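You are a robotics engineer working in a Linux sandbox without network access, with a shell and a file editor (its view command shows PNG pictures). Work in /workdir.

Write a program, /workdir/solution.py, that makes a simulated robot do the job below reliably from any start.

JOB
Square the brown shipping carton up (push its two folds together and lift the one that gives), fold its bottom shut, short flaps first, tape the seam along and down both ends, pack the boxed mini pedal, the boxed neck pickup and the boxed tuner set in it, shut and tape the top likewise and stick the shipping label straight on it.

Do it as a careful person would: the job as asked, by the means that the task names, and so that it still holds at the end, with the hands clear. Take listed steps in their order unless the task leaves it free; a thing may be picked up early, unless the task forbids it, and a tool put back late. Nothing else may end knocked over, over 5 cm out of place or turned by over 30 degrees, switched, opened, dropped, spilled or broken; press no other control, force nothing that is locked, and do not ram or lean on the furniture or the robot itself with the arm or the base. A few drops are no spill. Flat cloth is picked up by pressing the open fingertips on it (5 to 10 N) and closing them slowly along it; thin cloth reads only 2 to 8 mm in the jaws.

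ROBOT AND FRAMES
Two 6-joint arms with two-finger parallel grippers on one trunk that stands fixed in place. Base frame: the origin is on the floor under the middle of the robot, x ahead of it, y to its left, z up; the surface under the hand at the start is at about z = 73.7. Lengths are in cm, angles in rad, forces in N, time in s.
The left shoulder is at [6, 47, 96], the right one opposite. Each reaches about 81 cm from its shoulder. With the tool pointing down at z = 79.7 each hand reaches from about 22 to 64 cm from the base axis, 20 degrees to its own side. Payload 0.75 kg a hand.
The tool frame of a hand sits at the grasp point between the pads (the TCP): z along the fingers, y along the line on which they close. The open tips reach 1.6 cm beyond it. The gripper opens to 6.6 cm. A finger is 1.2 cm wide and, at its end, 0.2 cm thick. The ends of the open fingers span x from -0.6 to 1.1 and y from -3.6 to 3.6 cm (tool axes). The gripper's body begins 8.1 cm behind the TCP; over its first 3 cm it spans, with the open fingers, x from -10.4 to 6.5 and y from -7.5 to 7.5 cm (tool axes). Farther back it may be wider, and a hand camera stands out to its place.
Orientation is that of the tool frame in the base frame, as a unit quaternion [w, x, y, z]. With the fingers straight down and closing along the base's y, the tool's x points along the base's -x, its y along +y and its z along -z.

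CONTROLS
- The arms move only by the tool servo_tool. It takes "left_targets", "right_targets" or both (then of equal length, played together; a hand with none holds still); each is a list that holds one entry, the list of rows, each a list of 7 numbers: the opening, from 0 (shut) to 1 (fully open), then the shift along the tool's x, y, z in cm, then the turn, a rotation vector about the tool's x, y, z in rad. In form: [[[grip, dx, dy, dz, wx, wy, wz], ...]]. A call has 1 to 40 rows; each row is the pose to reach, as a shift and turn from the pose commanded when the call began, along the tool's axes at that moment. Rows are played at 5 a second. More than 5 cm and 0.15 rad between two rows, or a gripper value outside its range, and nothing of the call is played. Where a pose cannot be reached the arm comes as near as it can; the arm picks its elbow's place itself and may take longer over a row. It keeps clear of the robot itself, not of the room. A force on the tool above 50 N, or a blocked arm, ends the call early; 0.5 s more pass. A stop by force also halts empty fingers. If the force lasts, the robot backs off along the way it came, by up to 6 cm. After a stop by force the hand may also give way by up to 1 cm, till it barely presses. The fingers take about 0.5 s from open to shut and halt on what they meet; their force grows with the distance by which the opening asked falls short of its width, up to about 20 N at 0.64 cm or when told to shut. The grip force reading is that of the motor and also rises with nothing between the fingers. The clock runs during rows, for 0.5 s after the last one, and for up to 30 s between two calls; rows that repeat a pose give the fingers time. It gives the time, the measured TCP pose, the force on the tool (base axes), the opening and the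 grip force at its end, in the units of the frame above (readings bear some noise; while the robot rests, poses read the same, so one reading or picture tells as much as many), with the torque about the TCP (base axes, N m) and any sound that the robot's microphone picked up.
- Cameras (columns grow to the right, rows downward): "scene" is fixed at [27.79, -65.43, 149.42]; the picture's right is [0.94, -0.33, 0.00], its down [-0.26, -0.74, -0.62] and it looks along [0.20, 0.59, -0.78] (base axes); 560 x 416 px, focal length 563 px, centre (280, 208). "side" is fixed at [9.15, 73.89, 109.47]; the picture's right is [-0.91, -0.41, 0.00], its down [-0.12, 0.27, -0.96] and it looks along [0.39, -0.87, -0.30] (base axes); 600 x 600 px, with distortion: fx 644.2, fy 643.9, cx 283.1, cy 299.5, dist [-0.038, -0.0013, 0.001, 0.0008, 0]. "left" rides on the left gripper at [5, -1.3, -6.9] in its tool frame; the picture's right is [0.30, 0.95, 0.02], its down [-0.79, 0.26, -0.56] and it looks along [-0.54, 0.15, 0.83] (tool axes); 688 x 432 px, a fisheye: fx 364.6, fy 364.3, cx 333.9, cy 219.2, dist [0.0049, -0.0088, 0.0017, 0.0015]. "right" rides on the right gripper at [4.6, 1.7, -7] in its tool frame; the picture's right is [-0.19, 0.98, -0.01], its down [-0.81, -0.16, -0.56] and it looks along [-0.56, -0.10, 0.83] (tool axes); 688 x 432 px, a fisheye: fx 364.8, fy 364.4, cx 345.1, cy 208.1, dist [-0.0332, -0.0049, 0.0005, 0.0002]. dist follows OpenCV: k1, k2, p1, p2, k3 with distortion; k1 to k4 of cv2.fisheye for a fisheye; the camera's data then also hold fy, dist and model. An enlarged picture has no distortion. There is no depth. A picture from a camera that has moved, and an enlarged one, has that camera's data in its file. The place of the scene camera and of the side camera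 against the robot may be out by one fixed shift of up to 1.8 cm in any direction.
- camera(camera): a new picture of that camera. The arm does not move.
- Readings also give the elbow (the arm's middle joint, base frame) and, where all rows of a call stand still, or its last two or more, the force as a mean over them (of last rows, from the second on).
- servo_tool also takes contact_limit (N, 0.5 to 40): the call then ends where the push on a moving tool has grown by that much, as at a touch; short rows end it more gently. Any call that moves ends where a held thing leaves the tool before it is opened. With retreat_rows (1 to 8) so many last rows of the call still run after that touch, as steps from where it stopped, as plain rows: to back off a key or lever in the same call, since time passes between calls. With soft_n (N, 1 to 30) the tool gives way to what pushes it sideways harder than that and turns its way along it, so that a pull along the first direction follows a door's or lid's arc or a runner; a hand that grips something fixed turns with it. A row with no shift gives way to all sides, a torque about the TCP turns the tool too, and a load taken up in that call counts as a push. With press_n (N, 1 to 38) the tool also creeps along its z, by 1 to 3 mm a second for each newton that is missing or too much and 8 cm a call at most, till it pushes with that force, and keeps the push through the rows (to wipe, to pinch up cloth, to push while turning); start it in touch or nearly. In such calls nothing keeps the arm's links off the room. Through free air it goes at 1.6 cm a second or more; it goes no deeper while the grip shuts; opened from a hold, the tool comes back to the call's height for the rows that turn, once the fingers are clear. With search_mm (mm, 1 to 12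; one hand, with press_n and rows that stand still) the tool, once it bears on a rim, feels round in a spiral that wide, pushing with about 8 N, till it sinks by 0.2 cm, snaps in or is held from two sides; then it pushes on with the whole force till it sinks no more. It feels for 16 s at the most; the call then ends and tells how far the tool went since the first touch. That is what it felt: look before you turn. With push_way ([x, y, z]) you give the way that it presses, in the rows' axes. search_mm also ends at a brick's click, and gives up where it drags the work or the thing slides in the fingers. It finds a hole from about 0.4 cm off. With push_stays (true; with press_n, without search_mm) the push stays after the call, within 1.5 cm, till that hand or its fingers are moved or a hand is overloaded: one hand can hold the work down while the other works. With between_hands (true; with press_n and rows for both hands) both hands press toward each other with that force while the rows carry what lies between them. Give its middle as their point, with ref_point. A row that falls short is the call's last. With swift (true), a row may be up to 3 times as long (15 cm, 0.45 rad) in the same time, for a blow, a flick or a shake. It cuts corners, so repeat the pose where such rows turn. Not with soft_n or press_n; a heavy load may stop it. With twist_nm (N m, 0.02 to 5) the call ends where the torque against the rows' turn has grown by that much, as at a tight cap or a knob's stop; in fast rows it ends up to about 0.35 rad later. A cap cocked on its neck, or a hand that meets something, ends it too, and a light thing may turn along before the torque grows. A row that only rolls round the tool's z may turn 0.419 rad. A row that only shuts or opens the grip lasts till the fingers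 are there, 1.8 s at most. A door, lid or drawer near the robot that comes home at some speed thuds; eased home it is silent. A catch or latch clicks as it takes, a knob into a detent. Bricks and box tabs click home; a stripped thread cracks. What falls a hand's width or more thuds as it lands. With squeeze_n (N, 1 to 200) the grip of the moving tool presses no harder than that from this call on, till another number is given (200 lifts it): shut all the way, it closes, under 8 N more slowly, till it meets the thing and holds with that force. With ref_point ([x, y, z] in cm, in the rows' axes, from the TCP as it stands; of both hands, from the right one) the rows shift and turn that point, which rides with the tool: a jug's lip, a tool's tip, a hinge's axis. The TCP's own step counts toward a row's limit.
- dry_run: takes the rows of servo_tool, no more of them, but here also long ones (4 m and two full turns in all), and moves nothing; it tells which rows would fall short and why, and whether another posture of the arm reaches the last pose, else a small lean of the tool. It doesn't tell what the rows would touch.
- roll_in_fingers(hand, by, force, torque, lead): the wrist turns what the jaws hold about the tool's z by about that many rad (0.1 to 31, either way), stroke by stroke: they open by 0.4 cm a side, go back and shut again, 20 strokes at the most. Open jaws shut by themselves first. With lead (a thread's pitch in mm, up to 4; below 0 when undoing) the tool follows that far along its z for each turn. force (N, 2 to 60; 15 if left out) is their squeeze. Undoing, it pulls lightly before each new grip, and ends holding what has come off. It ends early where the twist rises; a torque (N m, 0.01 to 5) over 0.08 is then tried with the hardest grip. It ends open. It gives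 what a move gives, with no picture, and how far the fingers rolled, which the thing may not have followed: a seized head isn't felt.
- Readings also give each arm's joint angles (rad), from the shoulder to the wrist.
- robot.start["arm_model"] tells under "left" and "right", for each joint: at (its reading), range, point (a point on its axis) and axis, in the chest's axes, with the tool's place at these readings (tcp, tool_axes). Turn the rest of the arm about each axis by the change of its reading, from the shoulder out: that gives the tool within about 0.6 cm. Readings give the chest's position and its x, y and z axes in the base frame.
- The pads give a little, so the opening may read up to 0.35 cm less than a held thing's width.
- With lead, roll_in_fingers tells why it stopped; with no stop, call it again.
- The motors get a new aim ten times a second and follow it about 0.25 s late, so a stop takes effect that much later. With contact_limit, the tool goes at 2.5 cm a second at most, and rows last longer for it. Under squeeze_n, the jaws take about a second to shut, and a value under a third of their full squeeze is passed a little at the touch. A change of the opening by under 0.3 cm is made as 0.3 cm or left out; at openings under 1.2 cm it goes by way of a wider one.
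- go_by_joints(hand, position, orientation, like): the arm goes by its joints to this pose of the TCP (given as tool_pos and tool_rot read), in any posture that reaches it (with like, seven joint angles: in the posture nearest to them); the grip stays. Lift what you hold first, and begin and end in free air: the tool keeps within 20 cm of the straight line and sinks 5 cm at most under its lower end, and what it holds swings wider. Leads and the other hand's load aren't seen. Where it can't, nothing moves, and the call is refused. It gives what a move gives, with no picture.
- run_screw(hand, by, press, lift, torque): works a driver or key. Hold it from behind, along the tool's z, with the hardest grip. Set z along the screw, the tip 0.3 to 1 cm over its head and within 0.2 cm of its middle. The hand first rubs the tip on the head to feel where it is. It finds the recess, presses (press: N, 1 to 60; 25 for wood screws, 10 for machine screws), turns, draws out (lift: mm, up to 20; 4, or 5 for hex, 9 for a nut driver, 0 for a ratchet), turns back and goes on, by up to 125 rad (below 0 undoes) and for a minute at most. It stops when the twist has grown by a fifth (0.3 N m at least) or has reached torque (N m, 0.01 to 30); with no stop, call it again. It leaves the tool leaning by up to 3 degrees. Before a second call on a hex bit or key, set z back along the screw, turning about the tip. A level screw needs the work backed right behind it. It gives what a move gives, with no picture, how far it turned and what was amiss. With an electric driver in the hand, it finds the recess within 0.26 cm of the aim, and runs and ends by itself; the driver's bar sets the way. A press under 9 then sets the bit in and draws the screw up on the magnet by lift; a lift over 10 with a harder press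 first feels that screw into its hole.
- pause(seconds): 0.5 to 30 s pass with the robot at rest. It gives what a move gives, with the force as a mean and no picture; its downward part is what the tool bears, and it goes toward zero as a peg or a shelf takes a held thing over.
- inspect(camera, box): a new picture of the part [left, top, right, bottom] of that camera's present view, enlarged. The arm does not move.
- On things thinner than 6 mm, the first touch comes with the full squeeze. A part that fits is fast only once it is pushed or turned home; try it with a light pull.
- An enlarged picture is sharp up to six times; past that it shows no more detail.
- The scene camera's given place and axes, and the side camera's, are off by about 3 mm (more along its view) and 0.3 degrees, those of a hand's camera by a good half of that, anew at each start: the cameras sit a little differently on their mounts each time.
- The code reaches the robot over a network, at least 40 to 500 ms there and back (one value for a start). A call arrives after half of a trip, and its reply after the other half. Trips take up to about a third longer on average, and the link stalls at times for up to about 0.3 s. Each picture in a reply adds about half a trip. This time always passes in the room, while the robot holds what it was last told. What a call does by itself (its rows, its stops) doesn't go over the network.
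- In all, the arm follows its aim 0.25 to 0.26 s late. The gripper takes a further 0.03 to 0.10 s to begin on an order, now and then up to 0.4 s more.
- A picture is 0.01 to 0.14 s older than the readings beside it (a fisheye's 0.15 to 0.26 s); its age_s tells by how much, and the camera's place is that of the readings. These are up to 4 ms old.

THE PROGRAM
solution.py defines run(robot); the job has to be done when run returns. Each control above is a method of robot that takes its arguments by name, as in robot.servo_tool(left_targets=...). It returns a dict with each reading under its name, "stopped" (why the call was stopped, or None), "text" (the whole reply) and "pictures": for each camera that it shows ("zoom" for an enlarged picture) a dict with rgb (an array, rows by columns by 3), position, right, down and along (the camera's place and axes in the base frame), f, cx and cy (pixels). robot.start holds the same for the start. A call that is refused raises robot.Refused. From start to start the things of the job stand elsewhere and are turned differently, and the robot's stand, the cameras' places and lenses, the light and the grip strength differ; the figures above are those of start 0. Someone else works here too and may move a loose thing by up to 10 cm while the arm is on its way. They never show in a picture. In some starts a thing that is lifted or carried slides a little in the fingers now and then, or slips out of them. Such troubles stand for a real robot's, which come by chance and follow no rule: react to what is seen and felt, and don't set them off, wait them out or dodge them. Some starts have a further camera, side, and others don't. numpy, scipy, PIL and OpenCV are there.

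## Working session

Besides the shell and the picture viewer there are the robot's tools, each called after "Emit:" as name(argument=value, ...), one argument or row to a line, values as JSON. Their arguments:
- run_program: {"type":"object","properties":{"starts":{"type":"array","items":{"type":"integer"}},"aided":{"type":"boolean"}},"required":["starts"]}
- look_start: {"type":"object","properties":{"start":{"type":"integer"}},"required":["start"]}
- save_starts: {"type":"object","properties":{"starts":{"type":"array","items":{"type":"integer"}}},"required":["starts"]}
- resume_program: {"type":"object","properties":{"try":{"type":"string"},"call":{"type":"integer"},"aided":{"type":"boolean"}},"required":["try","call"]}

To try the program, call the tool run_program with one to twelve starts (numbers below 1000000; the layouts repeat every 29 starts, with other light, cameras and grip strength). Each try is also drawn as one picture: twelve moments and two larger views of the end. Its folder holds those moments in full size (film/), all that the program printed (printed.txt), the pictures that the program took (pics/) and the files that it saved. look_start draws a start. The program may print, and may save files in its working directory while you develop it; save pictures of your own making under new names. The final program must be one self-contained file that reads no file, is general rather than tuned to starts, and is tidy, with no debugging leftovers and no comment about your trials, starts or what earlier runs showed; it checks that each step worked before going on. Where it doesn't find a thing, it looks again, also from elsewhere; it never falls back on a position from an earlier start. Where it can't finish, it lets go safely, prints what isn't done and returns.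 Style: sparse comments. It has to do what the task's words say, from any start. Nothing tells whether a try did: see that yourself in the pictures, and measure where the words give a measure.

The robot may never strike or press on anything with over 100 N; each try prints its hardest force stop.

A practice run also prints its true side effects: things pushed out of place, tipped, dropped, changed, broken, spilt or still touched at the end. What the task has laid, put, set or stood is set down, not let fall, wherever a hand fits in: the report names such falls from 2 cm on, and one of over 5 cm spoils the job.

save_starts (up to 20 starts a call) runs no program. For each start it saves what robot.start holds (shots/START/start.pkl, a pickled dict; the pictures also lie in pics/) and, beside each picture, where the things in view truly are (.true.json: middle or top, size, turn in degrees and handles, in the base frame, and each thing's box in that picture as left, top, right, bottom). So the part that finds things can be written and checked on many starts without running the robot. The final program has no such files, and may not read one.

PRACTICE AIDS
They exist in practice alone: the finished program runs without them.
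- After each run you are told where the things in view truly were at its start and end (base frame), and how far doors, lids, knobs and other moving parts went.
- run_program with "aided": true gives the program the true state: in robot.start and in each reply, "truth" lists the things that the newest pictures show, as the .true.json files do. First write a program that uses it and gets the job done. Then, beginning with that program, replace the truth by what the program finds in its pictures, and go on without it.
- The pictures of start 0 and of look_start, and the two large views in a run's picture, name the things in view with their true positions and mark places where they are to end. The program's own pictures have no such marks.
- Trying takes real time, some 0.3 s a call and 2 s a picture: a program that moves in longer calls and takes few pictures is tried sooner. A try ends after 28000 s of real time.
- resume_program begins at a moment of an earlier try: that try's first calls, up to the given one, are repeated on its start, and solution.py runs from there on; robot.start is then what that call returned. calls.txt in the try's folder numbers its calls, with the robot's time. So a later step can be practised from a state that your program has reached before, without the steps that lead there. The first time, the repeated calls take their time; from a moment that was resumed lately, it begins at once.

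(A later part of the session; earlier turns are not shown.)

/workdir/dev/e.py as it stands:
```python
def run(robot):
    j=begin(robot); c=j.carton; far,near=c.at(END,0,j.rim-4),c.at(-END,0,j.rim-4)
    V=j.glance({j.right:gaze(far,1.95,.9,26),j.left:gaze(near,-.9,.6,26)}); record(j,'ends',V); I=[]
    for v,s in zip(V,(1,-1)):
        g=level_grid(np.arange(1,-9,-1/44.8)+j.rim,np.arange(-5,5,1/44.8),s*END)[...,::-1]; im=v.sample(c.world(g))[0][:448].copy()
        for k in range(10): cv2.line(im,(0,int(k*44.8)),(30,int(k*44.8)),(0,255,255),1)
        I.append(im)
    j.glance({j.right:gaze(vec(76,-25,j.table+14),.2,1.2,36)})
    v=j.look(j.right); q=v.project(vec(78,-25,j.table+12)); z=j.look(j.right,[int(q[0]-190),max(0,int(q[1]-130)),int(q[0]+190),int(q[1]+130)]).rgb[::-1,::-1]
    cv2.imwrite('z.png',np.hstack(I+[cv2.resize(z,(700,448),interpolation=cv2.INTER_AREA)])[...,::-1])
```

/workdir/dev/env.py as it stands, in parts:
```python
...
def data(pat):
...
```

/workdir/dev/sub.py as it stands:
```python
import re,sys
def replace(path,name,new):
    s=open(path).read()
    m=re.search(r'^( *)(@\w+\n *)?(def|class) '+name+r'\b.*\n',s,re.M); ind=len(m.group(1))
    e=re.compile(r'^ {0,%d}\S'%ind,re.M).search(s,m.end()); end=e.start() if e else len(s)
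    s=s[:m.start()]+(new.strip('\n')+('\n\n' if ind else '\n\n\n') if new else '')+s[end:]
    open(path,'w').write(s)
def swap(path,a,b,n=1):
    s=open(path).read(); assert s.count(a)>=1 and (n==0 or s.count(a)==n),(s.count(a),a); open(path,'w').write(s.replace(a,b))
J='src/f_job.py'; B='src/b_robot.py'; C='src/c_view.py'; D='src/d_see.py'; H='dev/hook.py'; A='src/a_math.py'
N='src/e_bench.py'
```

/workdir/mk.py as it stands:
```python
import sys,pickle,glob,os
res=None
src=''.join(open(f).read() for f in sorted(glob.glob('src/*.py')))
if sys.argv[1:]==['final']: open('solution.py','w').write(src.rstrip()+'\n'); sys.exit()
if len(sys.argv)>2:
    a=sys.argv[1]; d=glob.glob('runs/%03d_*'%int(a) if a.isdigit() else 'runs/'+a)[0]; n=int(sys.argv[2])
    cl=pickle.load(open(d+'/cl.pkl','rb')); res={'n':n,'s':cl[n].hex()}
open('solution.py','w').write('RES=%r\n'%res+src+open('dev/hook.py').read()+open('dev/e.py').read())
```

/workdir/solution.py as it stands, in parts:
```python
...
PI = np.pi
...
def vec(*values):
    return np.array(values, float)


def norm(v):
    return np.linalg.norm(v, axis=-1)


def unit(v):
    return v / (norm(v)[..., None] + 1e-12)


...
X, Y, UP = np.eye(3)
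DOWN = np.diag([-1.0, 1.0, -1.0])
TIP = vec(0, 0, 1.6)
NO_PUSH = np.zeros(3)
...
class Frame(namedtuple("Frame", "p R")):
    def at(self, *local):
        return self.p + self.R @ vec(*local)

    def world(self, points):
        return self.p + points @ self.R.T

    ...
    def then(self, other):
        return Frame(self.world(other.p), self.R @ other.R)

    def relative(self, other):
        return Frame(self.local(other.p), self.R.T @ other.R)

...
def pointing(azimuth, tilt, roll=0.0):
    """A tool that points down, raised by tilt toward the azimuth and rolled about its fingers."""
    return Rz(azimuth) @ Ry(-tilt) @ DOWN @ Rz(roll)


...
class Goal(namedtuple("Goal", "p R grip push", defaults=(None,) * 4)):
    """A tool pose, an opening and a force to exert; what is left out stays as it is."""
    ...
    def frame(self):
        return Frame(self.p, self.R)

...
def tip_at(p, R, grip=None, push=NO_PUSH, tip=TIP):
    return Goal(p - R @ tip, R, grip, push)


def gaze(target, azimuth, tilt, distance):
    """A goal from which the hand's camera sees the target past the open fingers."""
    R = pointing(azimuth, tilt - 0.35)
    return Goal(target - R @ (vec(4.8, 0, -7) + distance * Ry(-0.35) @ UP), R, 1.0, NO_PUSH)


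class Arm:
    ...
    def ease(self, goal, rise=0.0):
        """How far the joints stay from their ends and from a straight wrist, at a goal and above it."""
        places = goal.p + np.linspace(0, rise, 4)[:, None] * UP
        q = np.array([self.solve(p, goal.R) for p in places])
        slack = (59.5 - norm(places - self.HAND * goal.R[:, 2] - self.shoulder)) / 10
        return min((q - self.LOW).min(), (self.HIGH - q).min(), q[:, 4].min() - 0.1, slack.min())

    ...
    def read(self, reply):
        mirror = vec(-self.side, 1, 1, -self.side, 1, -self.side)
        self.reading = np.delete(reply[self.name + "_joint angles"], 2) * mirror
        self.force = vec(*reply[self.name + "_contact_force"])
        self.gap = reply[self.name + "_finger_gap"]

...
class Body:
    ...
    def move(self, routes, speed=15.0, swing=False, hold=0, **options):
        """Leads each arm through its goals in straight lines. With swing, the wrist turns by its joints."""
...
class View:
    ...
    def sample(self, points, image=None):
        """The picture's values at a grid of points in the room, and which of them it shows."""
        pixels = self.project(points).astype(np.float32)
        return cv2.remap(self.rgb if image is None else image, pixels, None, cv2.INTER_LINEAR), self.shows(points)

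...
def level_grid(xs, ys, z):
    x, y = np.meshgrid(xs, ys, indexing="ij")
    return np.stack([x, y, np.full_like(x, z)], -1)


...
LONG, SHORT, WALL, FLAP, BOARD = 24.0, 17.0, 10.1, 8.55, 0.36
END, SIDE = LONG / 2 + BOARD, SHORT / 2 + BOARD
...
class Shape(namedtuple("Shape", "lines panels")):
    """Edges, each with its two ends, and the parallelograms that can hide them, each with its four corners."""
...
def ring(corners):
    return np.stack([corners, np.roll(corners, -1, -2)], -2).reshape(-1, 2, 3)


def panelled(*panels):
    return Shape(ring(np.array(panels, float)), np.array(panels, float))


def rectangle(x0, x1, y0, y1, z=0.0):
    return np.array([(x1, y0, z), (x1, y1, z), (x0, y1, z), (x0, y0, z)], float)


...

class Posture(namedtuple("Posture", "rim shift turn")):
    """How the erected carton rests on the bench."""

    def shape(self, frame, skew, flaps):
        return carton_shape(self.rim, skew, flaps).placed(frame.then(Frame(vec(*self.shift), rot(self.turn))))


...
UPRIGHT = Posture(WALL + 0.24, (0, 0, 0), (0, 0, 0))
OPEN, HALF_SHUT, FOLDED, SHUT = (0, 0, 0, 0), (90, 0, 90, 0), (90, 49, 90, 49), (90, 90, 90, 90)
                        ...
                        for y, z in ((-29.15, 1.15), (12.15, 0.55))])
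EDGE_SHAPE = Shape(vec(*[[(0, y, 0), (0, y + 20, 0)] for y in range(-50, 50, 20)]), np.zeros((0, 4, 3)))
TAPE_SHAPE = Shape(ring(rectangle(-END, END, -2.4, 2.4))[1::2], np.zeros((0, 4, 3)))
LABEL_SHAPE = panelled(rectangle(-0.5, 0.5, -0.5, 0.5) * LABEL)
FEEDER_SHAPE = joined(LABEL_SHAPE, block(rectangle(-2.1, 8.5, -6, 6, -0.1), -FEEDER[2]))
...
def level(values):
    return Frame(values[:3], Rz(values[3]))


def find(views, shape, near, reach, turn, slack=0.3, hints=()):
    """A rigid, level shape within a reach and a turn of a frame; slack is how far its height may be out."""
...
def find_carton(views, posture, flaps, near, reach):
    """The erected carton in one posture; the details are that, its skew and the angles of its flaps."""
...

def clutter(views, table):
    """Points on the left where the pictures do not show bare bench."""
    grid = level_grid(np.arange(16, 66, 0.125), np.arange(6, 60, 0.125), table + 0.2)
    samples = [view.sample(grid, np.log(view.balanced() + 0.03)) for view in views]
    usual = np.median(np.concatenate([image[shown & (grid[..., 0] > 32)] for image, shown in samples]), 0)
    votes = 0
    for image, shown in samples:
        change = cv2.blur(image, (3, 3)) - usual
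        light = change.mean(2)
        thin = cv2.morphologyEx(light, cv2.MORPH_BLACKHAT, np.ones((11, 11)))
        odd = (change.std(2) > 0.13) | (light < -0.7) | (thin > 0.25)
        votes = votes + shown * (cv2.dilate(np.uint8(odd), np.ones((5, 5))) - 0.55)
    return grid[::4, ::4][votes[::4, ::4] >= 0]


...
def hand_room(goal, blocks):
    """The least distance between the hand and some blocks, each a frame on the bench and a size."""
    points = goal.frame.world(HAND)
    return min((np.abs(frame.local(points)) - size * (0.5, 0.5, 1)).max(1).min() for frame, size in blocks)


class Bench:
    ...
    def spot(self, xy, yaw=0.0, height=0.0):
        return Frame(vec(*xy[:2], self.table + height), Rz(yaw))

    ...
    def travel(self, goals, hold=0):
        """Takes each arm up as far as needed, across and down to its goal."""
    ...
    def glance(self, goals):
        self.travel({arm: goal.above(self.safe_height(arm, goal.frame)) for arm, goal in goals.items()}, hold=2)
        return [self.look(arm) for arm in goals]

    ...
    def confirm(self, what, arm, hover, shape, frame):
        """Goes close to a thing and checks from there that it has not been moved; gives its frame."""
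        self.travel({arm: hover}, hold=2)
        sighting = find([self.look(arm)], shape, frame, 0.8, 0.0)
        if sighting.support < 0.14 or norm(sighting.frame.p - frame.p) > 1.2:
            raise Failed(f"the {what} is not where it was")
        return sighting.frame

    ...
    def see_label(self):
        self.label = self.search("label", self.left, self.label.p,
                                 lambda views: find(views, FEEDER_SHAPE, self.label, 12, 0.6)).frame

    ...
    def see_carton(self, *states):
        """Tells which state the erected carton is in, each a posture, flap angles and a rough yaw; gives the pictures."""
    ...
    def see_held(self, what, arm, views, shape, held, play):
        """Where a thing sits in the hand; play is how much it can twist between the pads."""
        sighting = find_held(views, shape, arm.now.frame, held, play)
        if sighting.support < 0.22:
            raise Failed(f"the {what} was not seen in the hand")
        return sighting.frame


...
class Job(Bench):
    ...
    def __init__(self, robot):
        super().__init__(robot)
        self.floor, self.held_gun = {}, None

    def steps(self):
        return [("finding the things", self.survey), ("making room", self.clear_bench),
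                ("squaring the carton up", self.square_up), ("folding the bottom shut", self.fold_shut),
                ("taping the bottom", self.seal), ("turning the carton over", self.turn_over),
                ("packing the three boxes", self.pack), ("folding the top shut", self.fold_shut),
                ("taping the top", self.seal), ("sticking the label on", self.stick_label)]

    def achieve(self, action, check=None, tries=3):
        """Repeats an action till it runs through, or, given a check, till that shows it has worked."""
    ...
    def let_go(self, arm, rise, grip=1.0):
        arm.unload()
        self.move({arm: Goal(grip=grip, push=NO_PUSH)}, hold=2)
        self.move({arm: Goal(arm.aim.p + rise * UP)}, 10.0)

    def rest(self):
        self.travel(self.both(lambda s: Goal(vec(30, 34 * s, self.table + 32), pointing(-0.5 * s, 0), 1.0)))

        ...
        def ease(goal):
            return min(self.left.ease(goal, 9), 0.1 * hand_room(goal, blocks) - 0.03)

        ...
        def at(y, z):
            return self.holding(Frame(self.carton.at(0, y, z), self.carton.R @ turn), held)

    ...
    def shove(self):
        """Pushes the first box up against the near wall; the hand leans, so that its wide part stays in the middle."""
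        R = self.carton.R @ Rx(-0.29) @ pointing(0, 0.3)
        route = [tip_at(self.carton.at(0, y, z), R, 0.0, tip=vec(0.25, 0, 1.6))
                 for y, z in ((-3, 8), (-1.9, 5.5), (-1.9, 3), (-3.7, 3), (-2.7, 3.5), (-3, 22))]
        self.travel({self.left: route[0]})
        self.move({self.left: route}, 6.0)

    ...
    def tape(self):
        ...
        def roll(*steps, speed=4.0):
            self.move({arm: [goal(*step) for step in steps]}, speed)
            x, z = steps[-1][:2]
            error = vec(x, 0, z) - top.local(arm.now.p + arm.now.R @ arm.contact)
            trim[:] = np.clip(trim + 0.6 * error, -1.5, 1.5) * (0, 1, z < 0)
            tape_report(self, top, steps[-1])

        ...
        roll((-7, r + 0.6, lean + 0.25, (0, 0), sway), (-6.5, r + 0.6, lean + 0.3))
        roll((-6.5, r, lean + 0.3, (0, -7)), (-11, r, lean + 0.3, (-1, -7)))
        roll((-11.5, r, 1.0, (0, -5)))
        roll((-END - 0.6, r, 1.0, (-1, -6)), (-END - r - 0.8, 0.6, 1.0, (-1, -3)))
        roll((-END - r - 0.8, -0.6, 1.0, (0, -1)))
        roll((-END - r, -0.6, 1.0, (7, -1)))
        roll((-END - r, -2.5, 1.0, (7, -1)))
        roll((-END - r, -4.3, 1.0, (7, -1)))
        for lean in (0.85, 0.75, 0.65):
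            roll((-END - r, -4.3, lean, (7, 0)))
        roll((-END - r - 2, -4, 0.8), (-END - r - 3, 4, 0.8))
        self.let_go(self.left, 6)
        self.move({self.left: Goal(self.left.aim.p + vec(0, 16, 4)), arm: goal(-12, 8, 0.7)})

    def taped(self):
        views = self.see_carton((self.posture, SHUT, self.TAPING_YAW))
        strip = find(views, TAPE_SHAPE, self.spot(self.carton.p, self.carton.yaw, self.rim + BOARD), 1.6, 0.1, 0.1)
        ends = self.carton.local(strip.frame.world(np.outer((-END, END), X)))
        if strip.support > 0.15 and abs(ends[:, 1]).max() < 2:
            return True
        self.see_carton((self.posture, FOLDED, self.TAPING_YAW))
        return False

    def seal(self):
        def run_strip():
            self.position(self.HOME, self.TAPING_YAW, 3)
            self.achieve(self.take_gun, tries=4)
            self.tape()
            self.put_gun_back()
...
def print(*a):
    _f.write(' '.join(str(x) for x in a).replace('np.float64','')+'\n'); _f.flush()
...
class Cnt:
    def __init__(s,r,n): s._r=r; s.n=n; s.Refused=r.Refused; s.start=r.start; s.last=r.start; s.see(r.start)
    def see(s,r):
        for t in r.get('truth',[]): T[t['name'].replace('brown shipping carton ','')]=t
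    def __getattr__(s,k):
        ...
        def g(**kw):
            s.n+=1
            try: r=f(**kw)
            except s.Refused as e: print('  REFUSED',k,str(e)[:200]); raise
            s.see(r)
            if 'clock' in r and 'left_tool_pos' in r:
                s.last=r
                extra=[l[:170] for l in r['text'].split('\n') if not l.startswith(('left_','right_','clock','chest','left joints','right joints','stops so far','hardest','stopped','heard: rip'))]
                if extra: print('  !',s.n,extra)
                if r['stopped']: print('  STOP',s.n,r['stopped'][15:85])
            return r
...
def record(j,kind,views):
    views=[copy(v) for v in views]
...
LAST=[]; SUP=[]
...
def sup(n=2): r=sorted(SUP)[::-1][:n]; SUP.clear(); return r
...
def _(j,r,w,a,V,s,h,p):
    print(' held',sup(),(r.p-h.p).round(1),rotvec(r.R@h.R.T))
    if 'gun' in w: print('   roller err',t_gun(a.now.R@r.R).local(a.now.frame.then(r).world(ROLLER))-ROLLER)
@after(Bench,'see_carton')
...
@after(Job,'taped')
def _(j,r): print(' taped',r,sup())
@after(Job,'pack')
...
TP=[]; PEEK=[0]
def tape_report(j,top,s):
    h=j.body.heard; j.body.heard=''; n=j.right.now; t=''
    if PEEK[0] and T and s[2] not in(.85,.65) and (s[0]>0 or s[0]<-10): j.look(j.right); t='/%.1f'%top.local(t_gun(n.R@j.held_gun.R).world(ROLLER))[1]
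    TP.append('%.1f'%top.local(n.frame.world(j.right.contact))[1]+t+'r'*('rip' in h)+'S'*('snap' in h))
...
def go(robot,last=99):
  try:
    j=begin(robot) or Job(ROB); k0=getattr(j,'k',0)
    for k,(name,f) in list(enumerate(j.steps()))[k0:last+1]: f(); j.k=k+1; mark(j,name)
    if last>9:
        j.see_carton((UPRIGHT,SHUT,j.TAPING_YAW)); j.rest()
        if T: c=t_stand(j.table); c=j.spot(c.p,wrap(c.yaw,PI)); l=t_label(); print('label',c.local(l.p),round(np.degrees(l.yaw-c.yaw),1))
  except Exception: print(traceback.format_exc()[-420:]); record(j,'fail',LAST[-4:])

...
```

View /workdir/m.png

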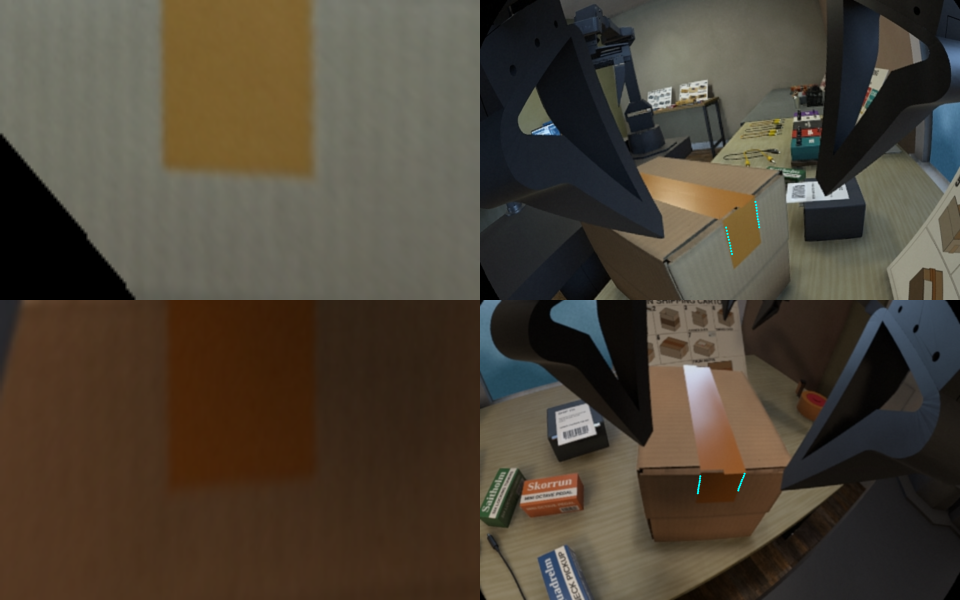

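```bash
cd /workdir && cat > /tmp/ed.py <<'E'
exec(open('dev/sub.py').read())
swap(D,'''class Posture(''','''def drooping_label():
    left, right = (vec(*[(x, y, -0.02 * max(x + 4.5, 0)**2) for x in np.linspace(-5.7, 5.7, 4)]) for y in (3.8, -3.8))
    return bare(ring(np.r_[left, right[::-1]]))


class Posture(''')
swap(D,'''def panelled(''','''def bare(lines):
    return Shape(np.array(lines, float), np.zeros((0, 4, 3)))


def panelled(''')
swap(D,'''Shape(vec(*[[(0, y, 0), (0, y + 20, 0)] for y in range(-50, 50, 20)]), np.zeros((0, 4, 3)))''','''bare([[(0, y, 0), (0, y + 20, 0)] for y in range(-50, 50, 20)])''')
swap(D,'''Shape(ring(rectangle(-END, END, -2.4, 2.4))[1::2], np.zeros((0, 4, 3)))''','''bare(ring(rectangle(-END, END, -2.4, 2.4))[1::2])''')
swap(D,'''def clutter(''','''def tape_leg(view, edge):
    """How far the tape, which is more orange than the card, reaches down an end wall from the middle of its edge."""
    grid = level_grid(np.arange(-1, -7, -0.1), np.arange(-5, 5.05, 0.1), 0.0)[..., ::-1]
    warmth = np.log(view.sample(edge.world(grid))[0] + 8.0) @ (1, 0, -1)
    across = abs(grid[0, :, 1])
    covered = warmth[:, across < 1.3].mean(1) - warmth[:, across > 3.4].mean(1) > 0.15
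    return 1 + 0.1 * np.argmin(np.r_[covered, False])


def clutter(''')
swap(J,'-4.8','-4.3',0)
swap(J,'''        for lean in (0.85, 0.75, 0.65):
            roll((-END - r, -4.3, lean, (7, 0)))
''','''        self.body.heard = ""
        for lean in (0.85, 0.75, 0.65, 0.55):
            if "snap" not in self.body.heard:
                roll((-END - r, -4.3, lean, (7, 0)))
''')
replace(J,'taped','''
    def taped(self):
        """Whether tape runs along the seam and down both ends."""
        views = self.see_carton((self.posture, SHUT, self.TAPING_YAW))
        top = self.spot(self.carton.p, self.carton.yaw, self.rim)
        if find(views, TAPE_SHAPE, top, 1.6, 0.1).support > 0.15:
            far, near = (Frame(top.at(x, 0, 0), top.R) for x in (END, -END))
            views = self.glance({self.right: gaze(far.p - 4 * UP, 1.95, 0.9, 26),
                                 self.left: gaze(near.p - 4 * UP, -0.9, 0.6, 26)})
            if min(map(tape_leg, views, (far, near))) > 3.3:
                return True
        self.see_carton((self.posture, FOLDED, self.TAPING_YAW))
        return False
''')
replace(J,'stick_label','''
    def nip(self, label, x, z, grip=0.0, pitch=0.3):
        """The goal for the left fingertips, one above the other, on the near end of the label."""
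        R = label.R @ pointing(self.nip_angle, PI / 2 - pitch, -PI / 2)
        return tip_at(label.at(-4.2, 0, z) + x * unit(R[:, 2] * (1, 1, 0)), R, grip, tip=PAD)

    def take_label(self):
        """Draws the label off the feeder by the end that stands out."""
        def comfort(angle):
            self.nip_angle = angle
            goals = self.nip(self.label, 0, 0), self.nip(self.label, -4, 1)
            room = min(hand_room(goal, [(self.carton, vec(2 * END, 2 * SIDE, WALL + 1))]) for goal in goals)
            return min(0.15, 0.05 * room, *(arm.ease(goal, 8) for goal in goals)) - 0.05 * abs(angle)

        arm = self.left
        self.see_label()
        self.nip_angle = max(np.arange(-0.8, 0.3, 0.1), key=comfort)
        self.confirm("label", arm, self.nip(self.label, -4, 4, 0.5), FEEDER_SHAPE, self.label)
        self.move({arm: [self.nip(self.label, x, z, 0.5) for x, z in ((-4, 1), (0, -0.2))]}, 5.0)
        self.move({arm: Goal(grip=0.0)}, hold=4, squeeze_n=200)
        self.move({arm: [self.nip(self.label, x, z) for x, z in ((-0.5, 2), (-1.8, 5), (-6, 13))]}, 6.0)

    def label_place(self):
        return self.spot(self.carton.at(0, SIDE / 2, 0), self.carton.yaw, self.rim + BOARD / 2)

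    def aim_label(self):
        """Holds the label over the carton; gives its place, corrected for any slip between the fingers."""
        self.travel({self.left: self.nip(self.label_place(), 1.2, 9)})
        views = [self.glance({self.right: gaze(self.label_place().at(0, 0, 4), azimuth, 0.8, 36)})[0] for azimuth in (1.6, 1.0)]
        held = self.nip(level(np.zeros(4)), 0, 0, pitch=0).frame.relative(level(np.zeros(4)))
        slip = self.see_held("label", self.left, views, drooping_label(), held, 0.05).relative(held)
        carton = find_carton(views, UPRIGHT, SHUT, self.carton, 12)
        if carton.support > 0.13 and norm(carton.frame.p - self.carton.p) > 1:
            self.carton = carton.frame
        slipped = norm(slip.p[:2]) > 0.8 or abs(slip.yaw) > 0.05
        return self.label_place().then(level(slipped * vec(*slip.p[:2], 0, slip.yaw)))

    def lay_label(self):
        """The left hand lays the label along the left top flap, and the right hand presses it on."""
        def dab(x):
            R = place.R @ pointing(PI / 2, 0.45)
            return [tip_at(place.at(x, 0, z), R, 0.55, -force * UP) for z, force in ((2.5, 0), (0.5, 0), (0.4, 6), (2.5, 0))]

        left, right = self.arms
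        self.take_label()
        aim, place = self.aim_label(), self.label_place()
        self.move({left: [self.nip(aim, x, z, 0.0, pitch)
                          for x, z, pitch in ((1.2, 9, 0.3), (1.2, 4.5, 0.3), (0.5, 3, 0.35), (0.1, 1.2, 0.45))]}, 4.0)
        self.travel({right: dab(2.5)[0]})
        self.move({right: dab(2.5)[:3]}, 4.0)
        self.move({left: self.nip(aim, 0.1, 1.8, 0.2, 0.45)}, 4.0, hold=2)
        self.move({left: [self.nip(aim, x, z, 0.2, 0.45) for x, z in ((-4, 2), (-10, 8))]}, 5.0)
        self.move({right: dab(2.5)[3:] + [goal for x in (-3.8, 0, 4.2) for goal in dab(x)]}, 6.0)
        self.let_go(right, 8)

    def stick_label(self):
        def labelled():
            views = self.see_carton((UPRIGHT, SHUT, self.TAPING_YAW))
            return find(views, LABEL_SHAPE, self.label_place(), 2.4, 0.1).support > 0.2

        self.achieve(self.lay_label, labelled)
''')
swap(J,'self.floor, self.held_gun = {}, None','self.floor, self.held_gun, self.nip_angle = {}, None, 0.0')
swap(J,'tip=vec(0.25, 0, 1.6)','tip=PAD',0)
swap(A,'TIP = vec(0, 0, 1.6)','TIP, PAD = vec(0, 0, 1.6), vec(0.25, 0, 1.6)')
swap(H,"h=j.body.heard; j.body.heard=''; n=","h=ROB.heard; ROB.heard=''; n=")
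swap(H,"s.last=r.start; s.see","s.last=r.start; s.heard=''; s.see")
swap(H,"                s.last=r\n","                s.last=r; s.heard+=' '.join(l for l in r['text'].split('\\n') if l.startswith('heard'))\n")
swap(H,"'heard: rip'","'heard: rip','heard: snap'")
s=open(H).read(); s=re.sub(r'Job.see_held_label=.*\n',"_leg=tape_leg\ndef tape_leg(v,e): r=_leg(v,e); TP.append(round(r,1)); return r\n",s); open(H,'w').write(s)
swap(H,"print(' taped',r,sup())","print(' taped',r,sup(),TP); TP.clear(); record(j,'ends',LAST[-2:])")
swap(H,"    if 'gun' in w: print","    if 'label' in w: record(j,'heldlabel',V)\n    if 'gun' in w: print")
swap(H,"        j.see_carton((UPRIGHT,SHUT,j.TAPING_YAW)); j.rest()","        print(' labelled',sup()); j.rest()")
E
python3 /tmp/ed.py; printf 'PEEK[0]=1\nrun=go\n' > dev/e.py; python3 mk.py; python3 -m pyflakes solution.py 2>/dev/null | head
cat > brief.sh <<'E'
#!/bin/bash
N=${1:-$(basename $(ls -d runs/* | tail -1) | cut -d_ -f1)}
for d in runs/${N}_*; do echo "# $d $(grep '== mark' $d/out.txt | awk '{printf "%s ",$(NF-2)}')"; grep -vE '^(== mark| see| confirm| held|   roller|  edge|  table|stock True| crease True| tape )' $d/out.txt | cut -c1-150 | head -${2:-22}; done
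E
chmod +x brief.sh; cat > /tmp/a.py <<'E'
exec(open('dev/env.py').read())
for n,d in data('087*/*ends'):
    c=d['prior']['carton']; rim=d['prior']['posture'].rim
    for v in d['views']: print(tape_leg(v,Frame(c.at(-v.arm.side*END,0,rim),c.R)))
print(drooping_label().lines.shape)
E
python3 /tmp/a.py; du -sh runs; df -h . | tail -1
```

```text
5.800000000000001
6.2
(8, 2, 3)
2.1G	runs
/dev/vda        252G  3.6G   78G   5% /
```

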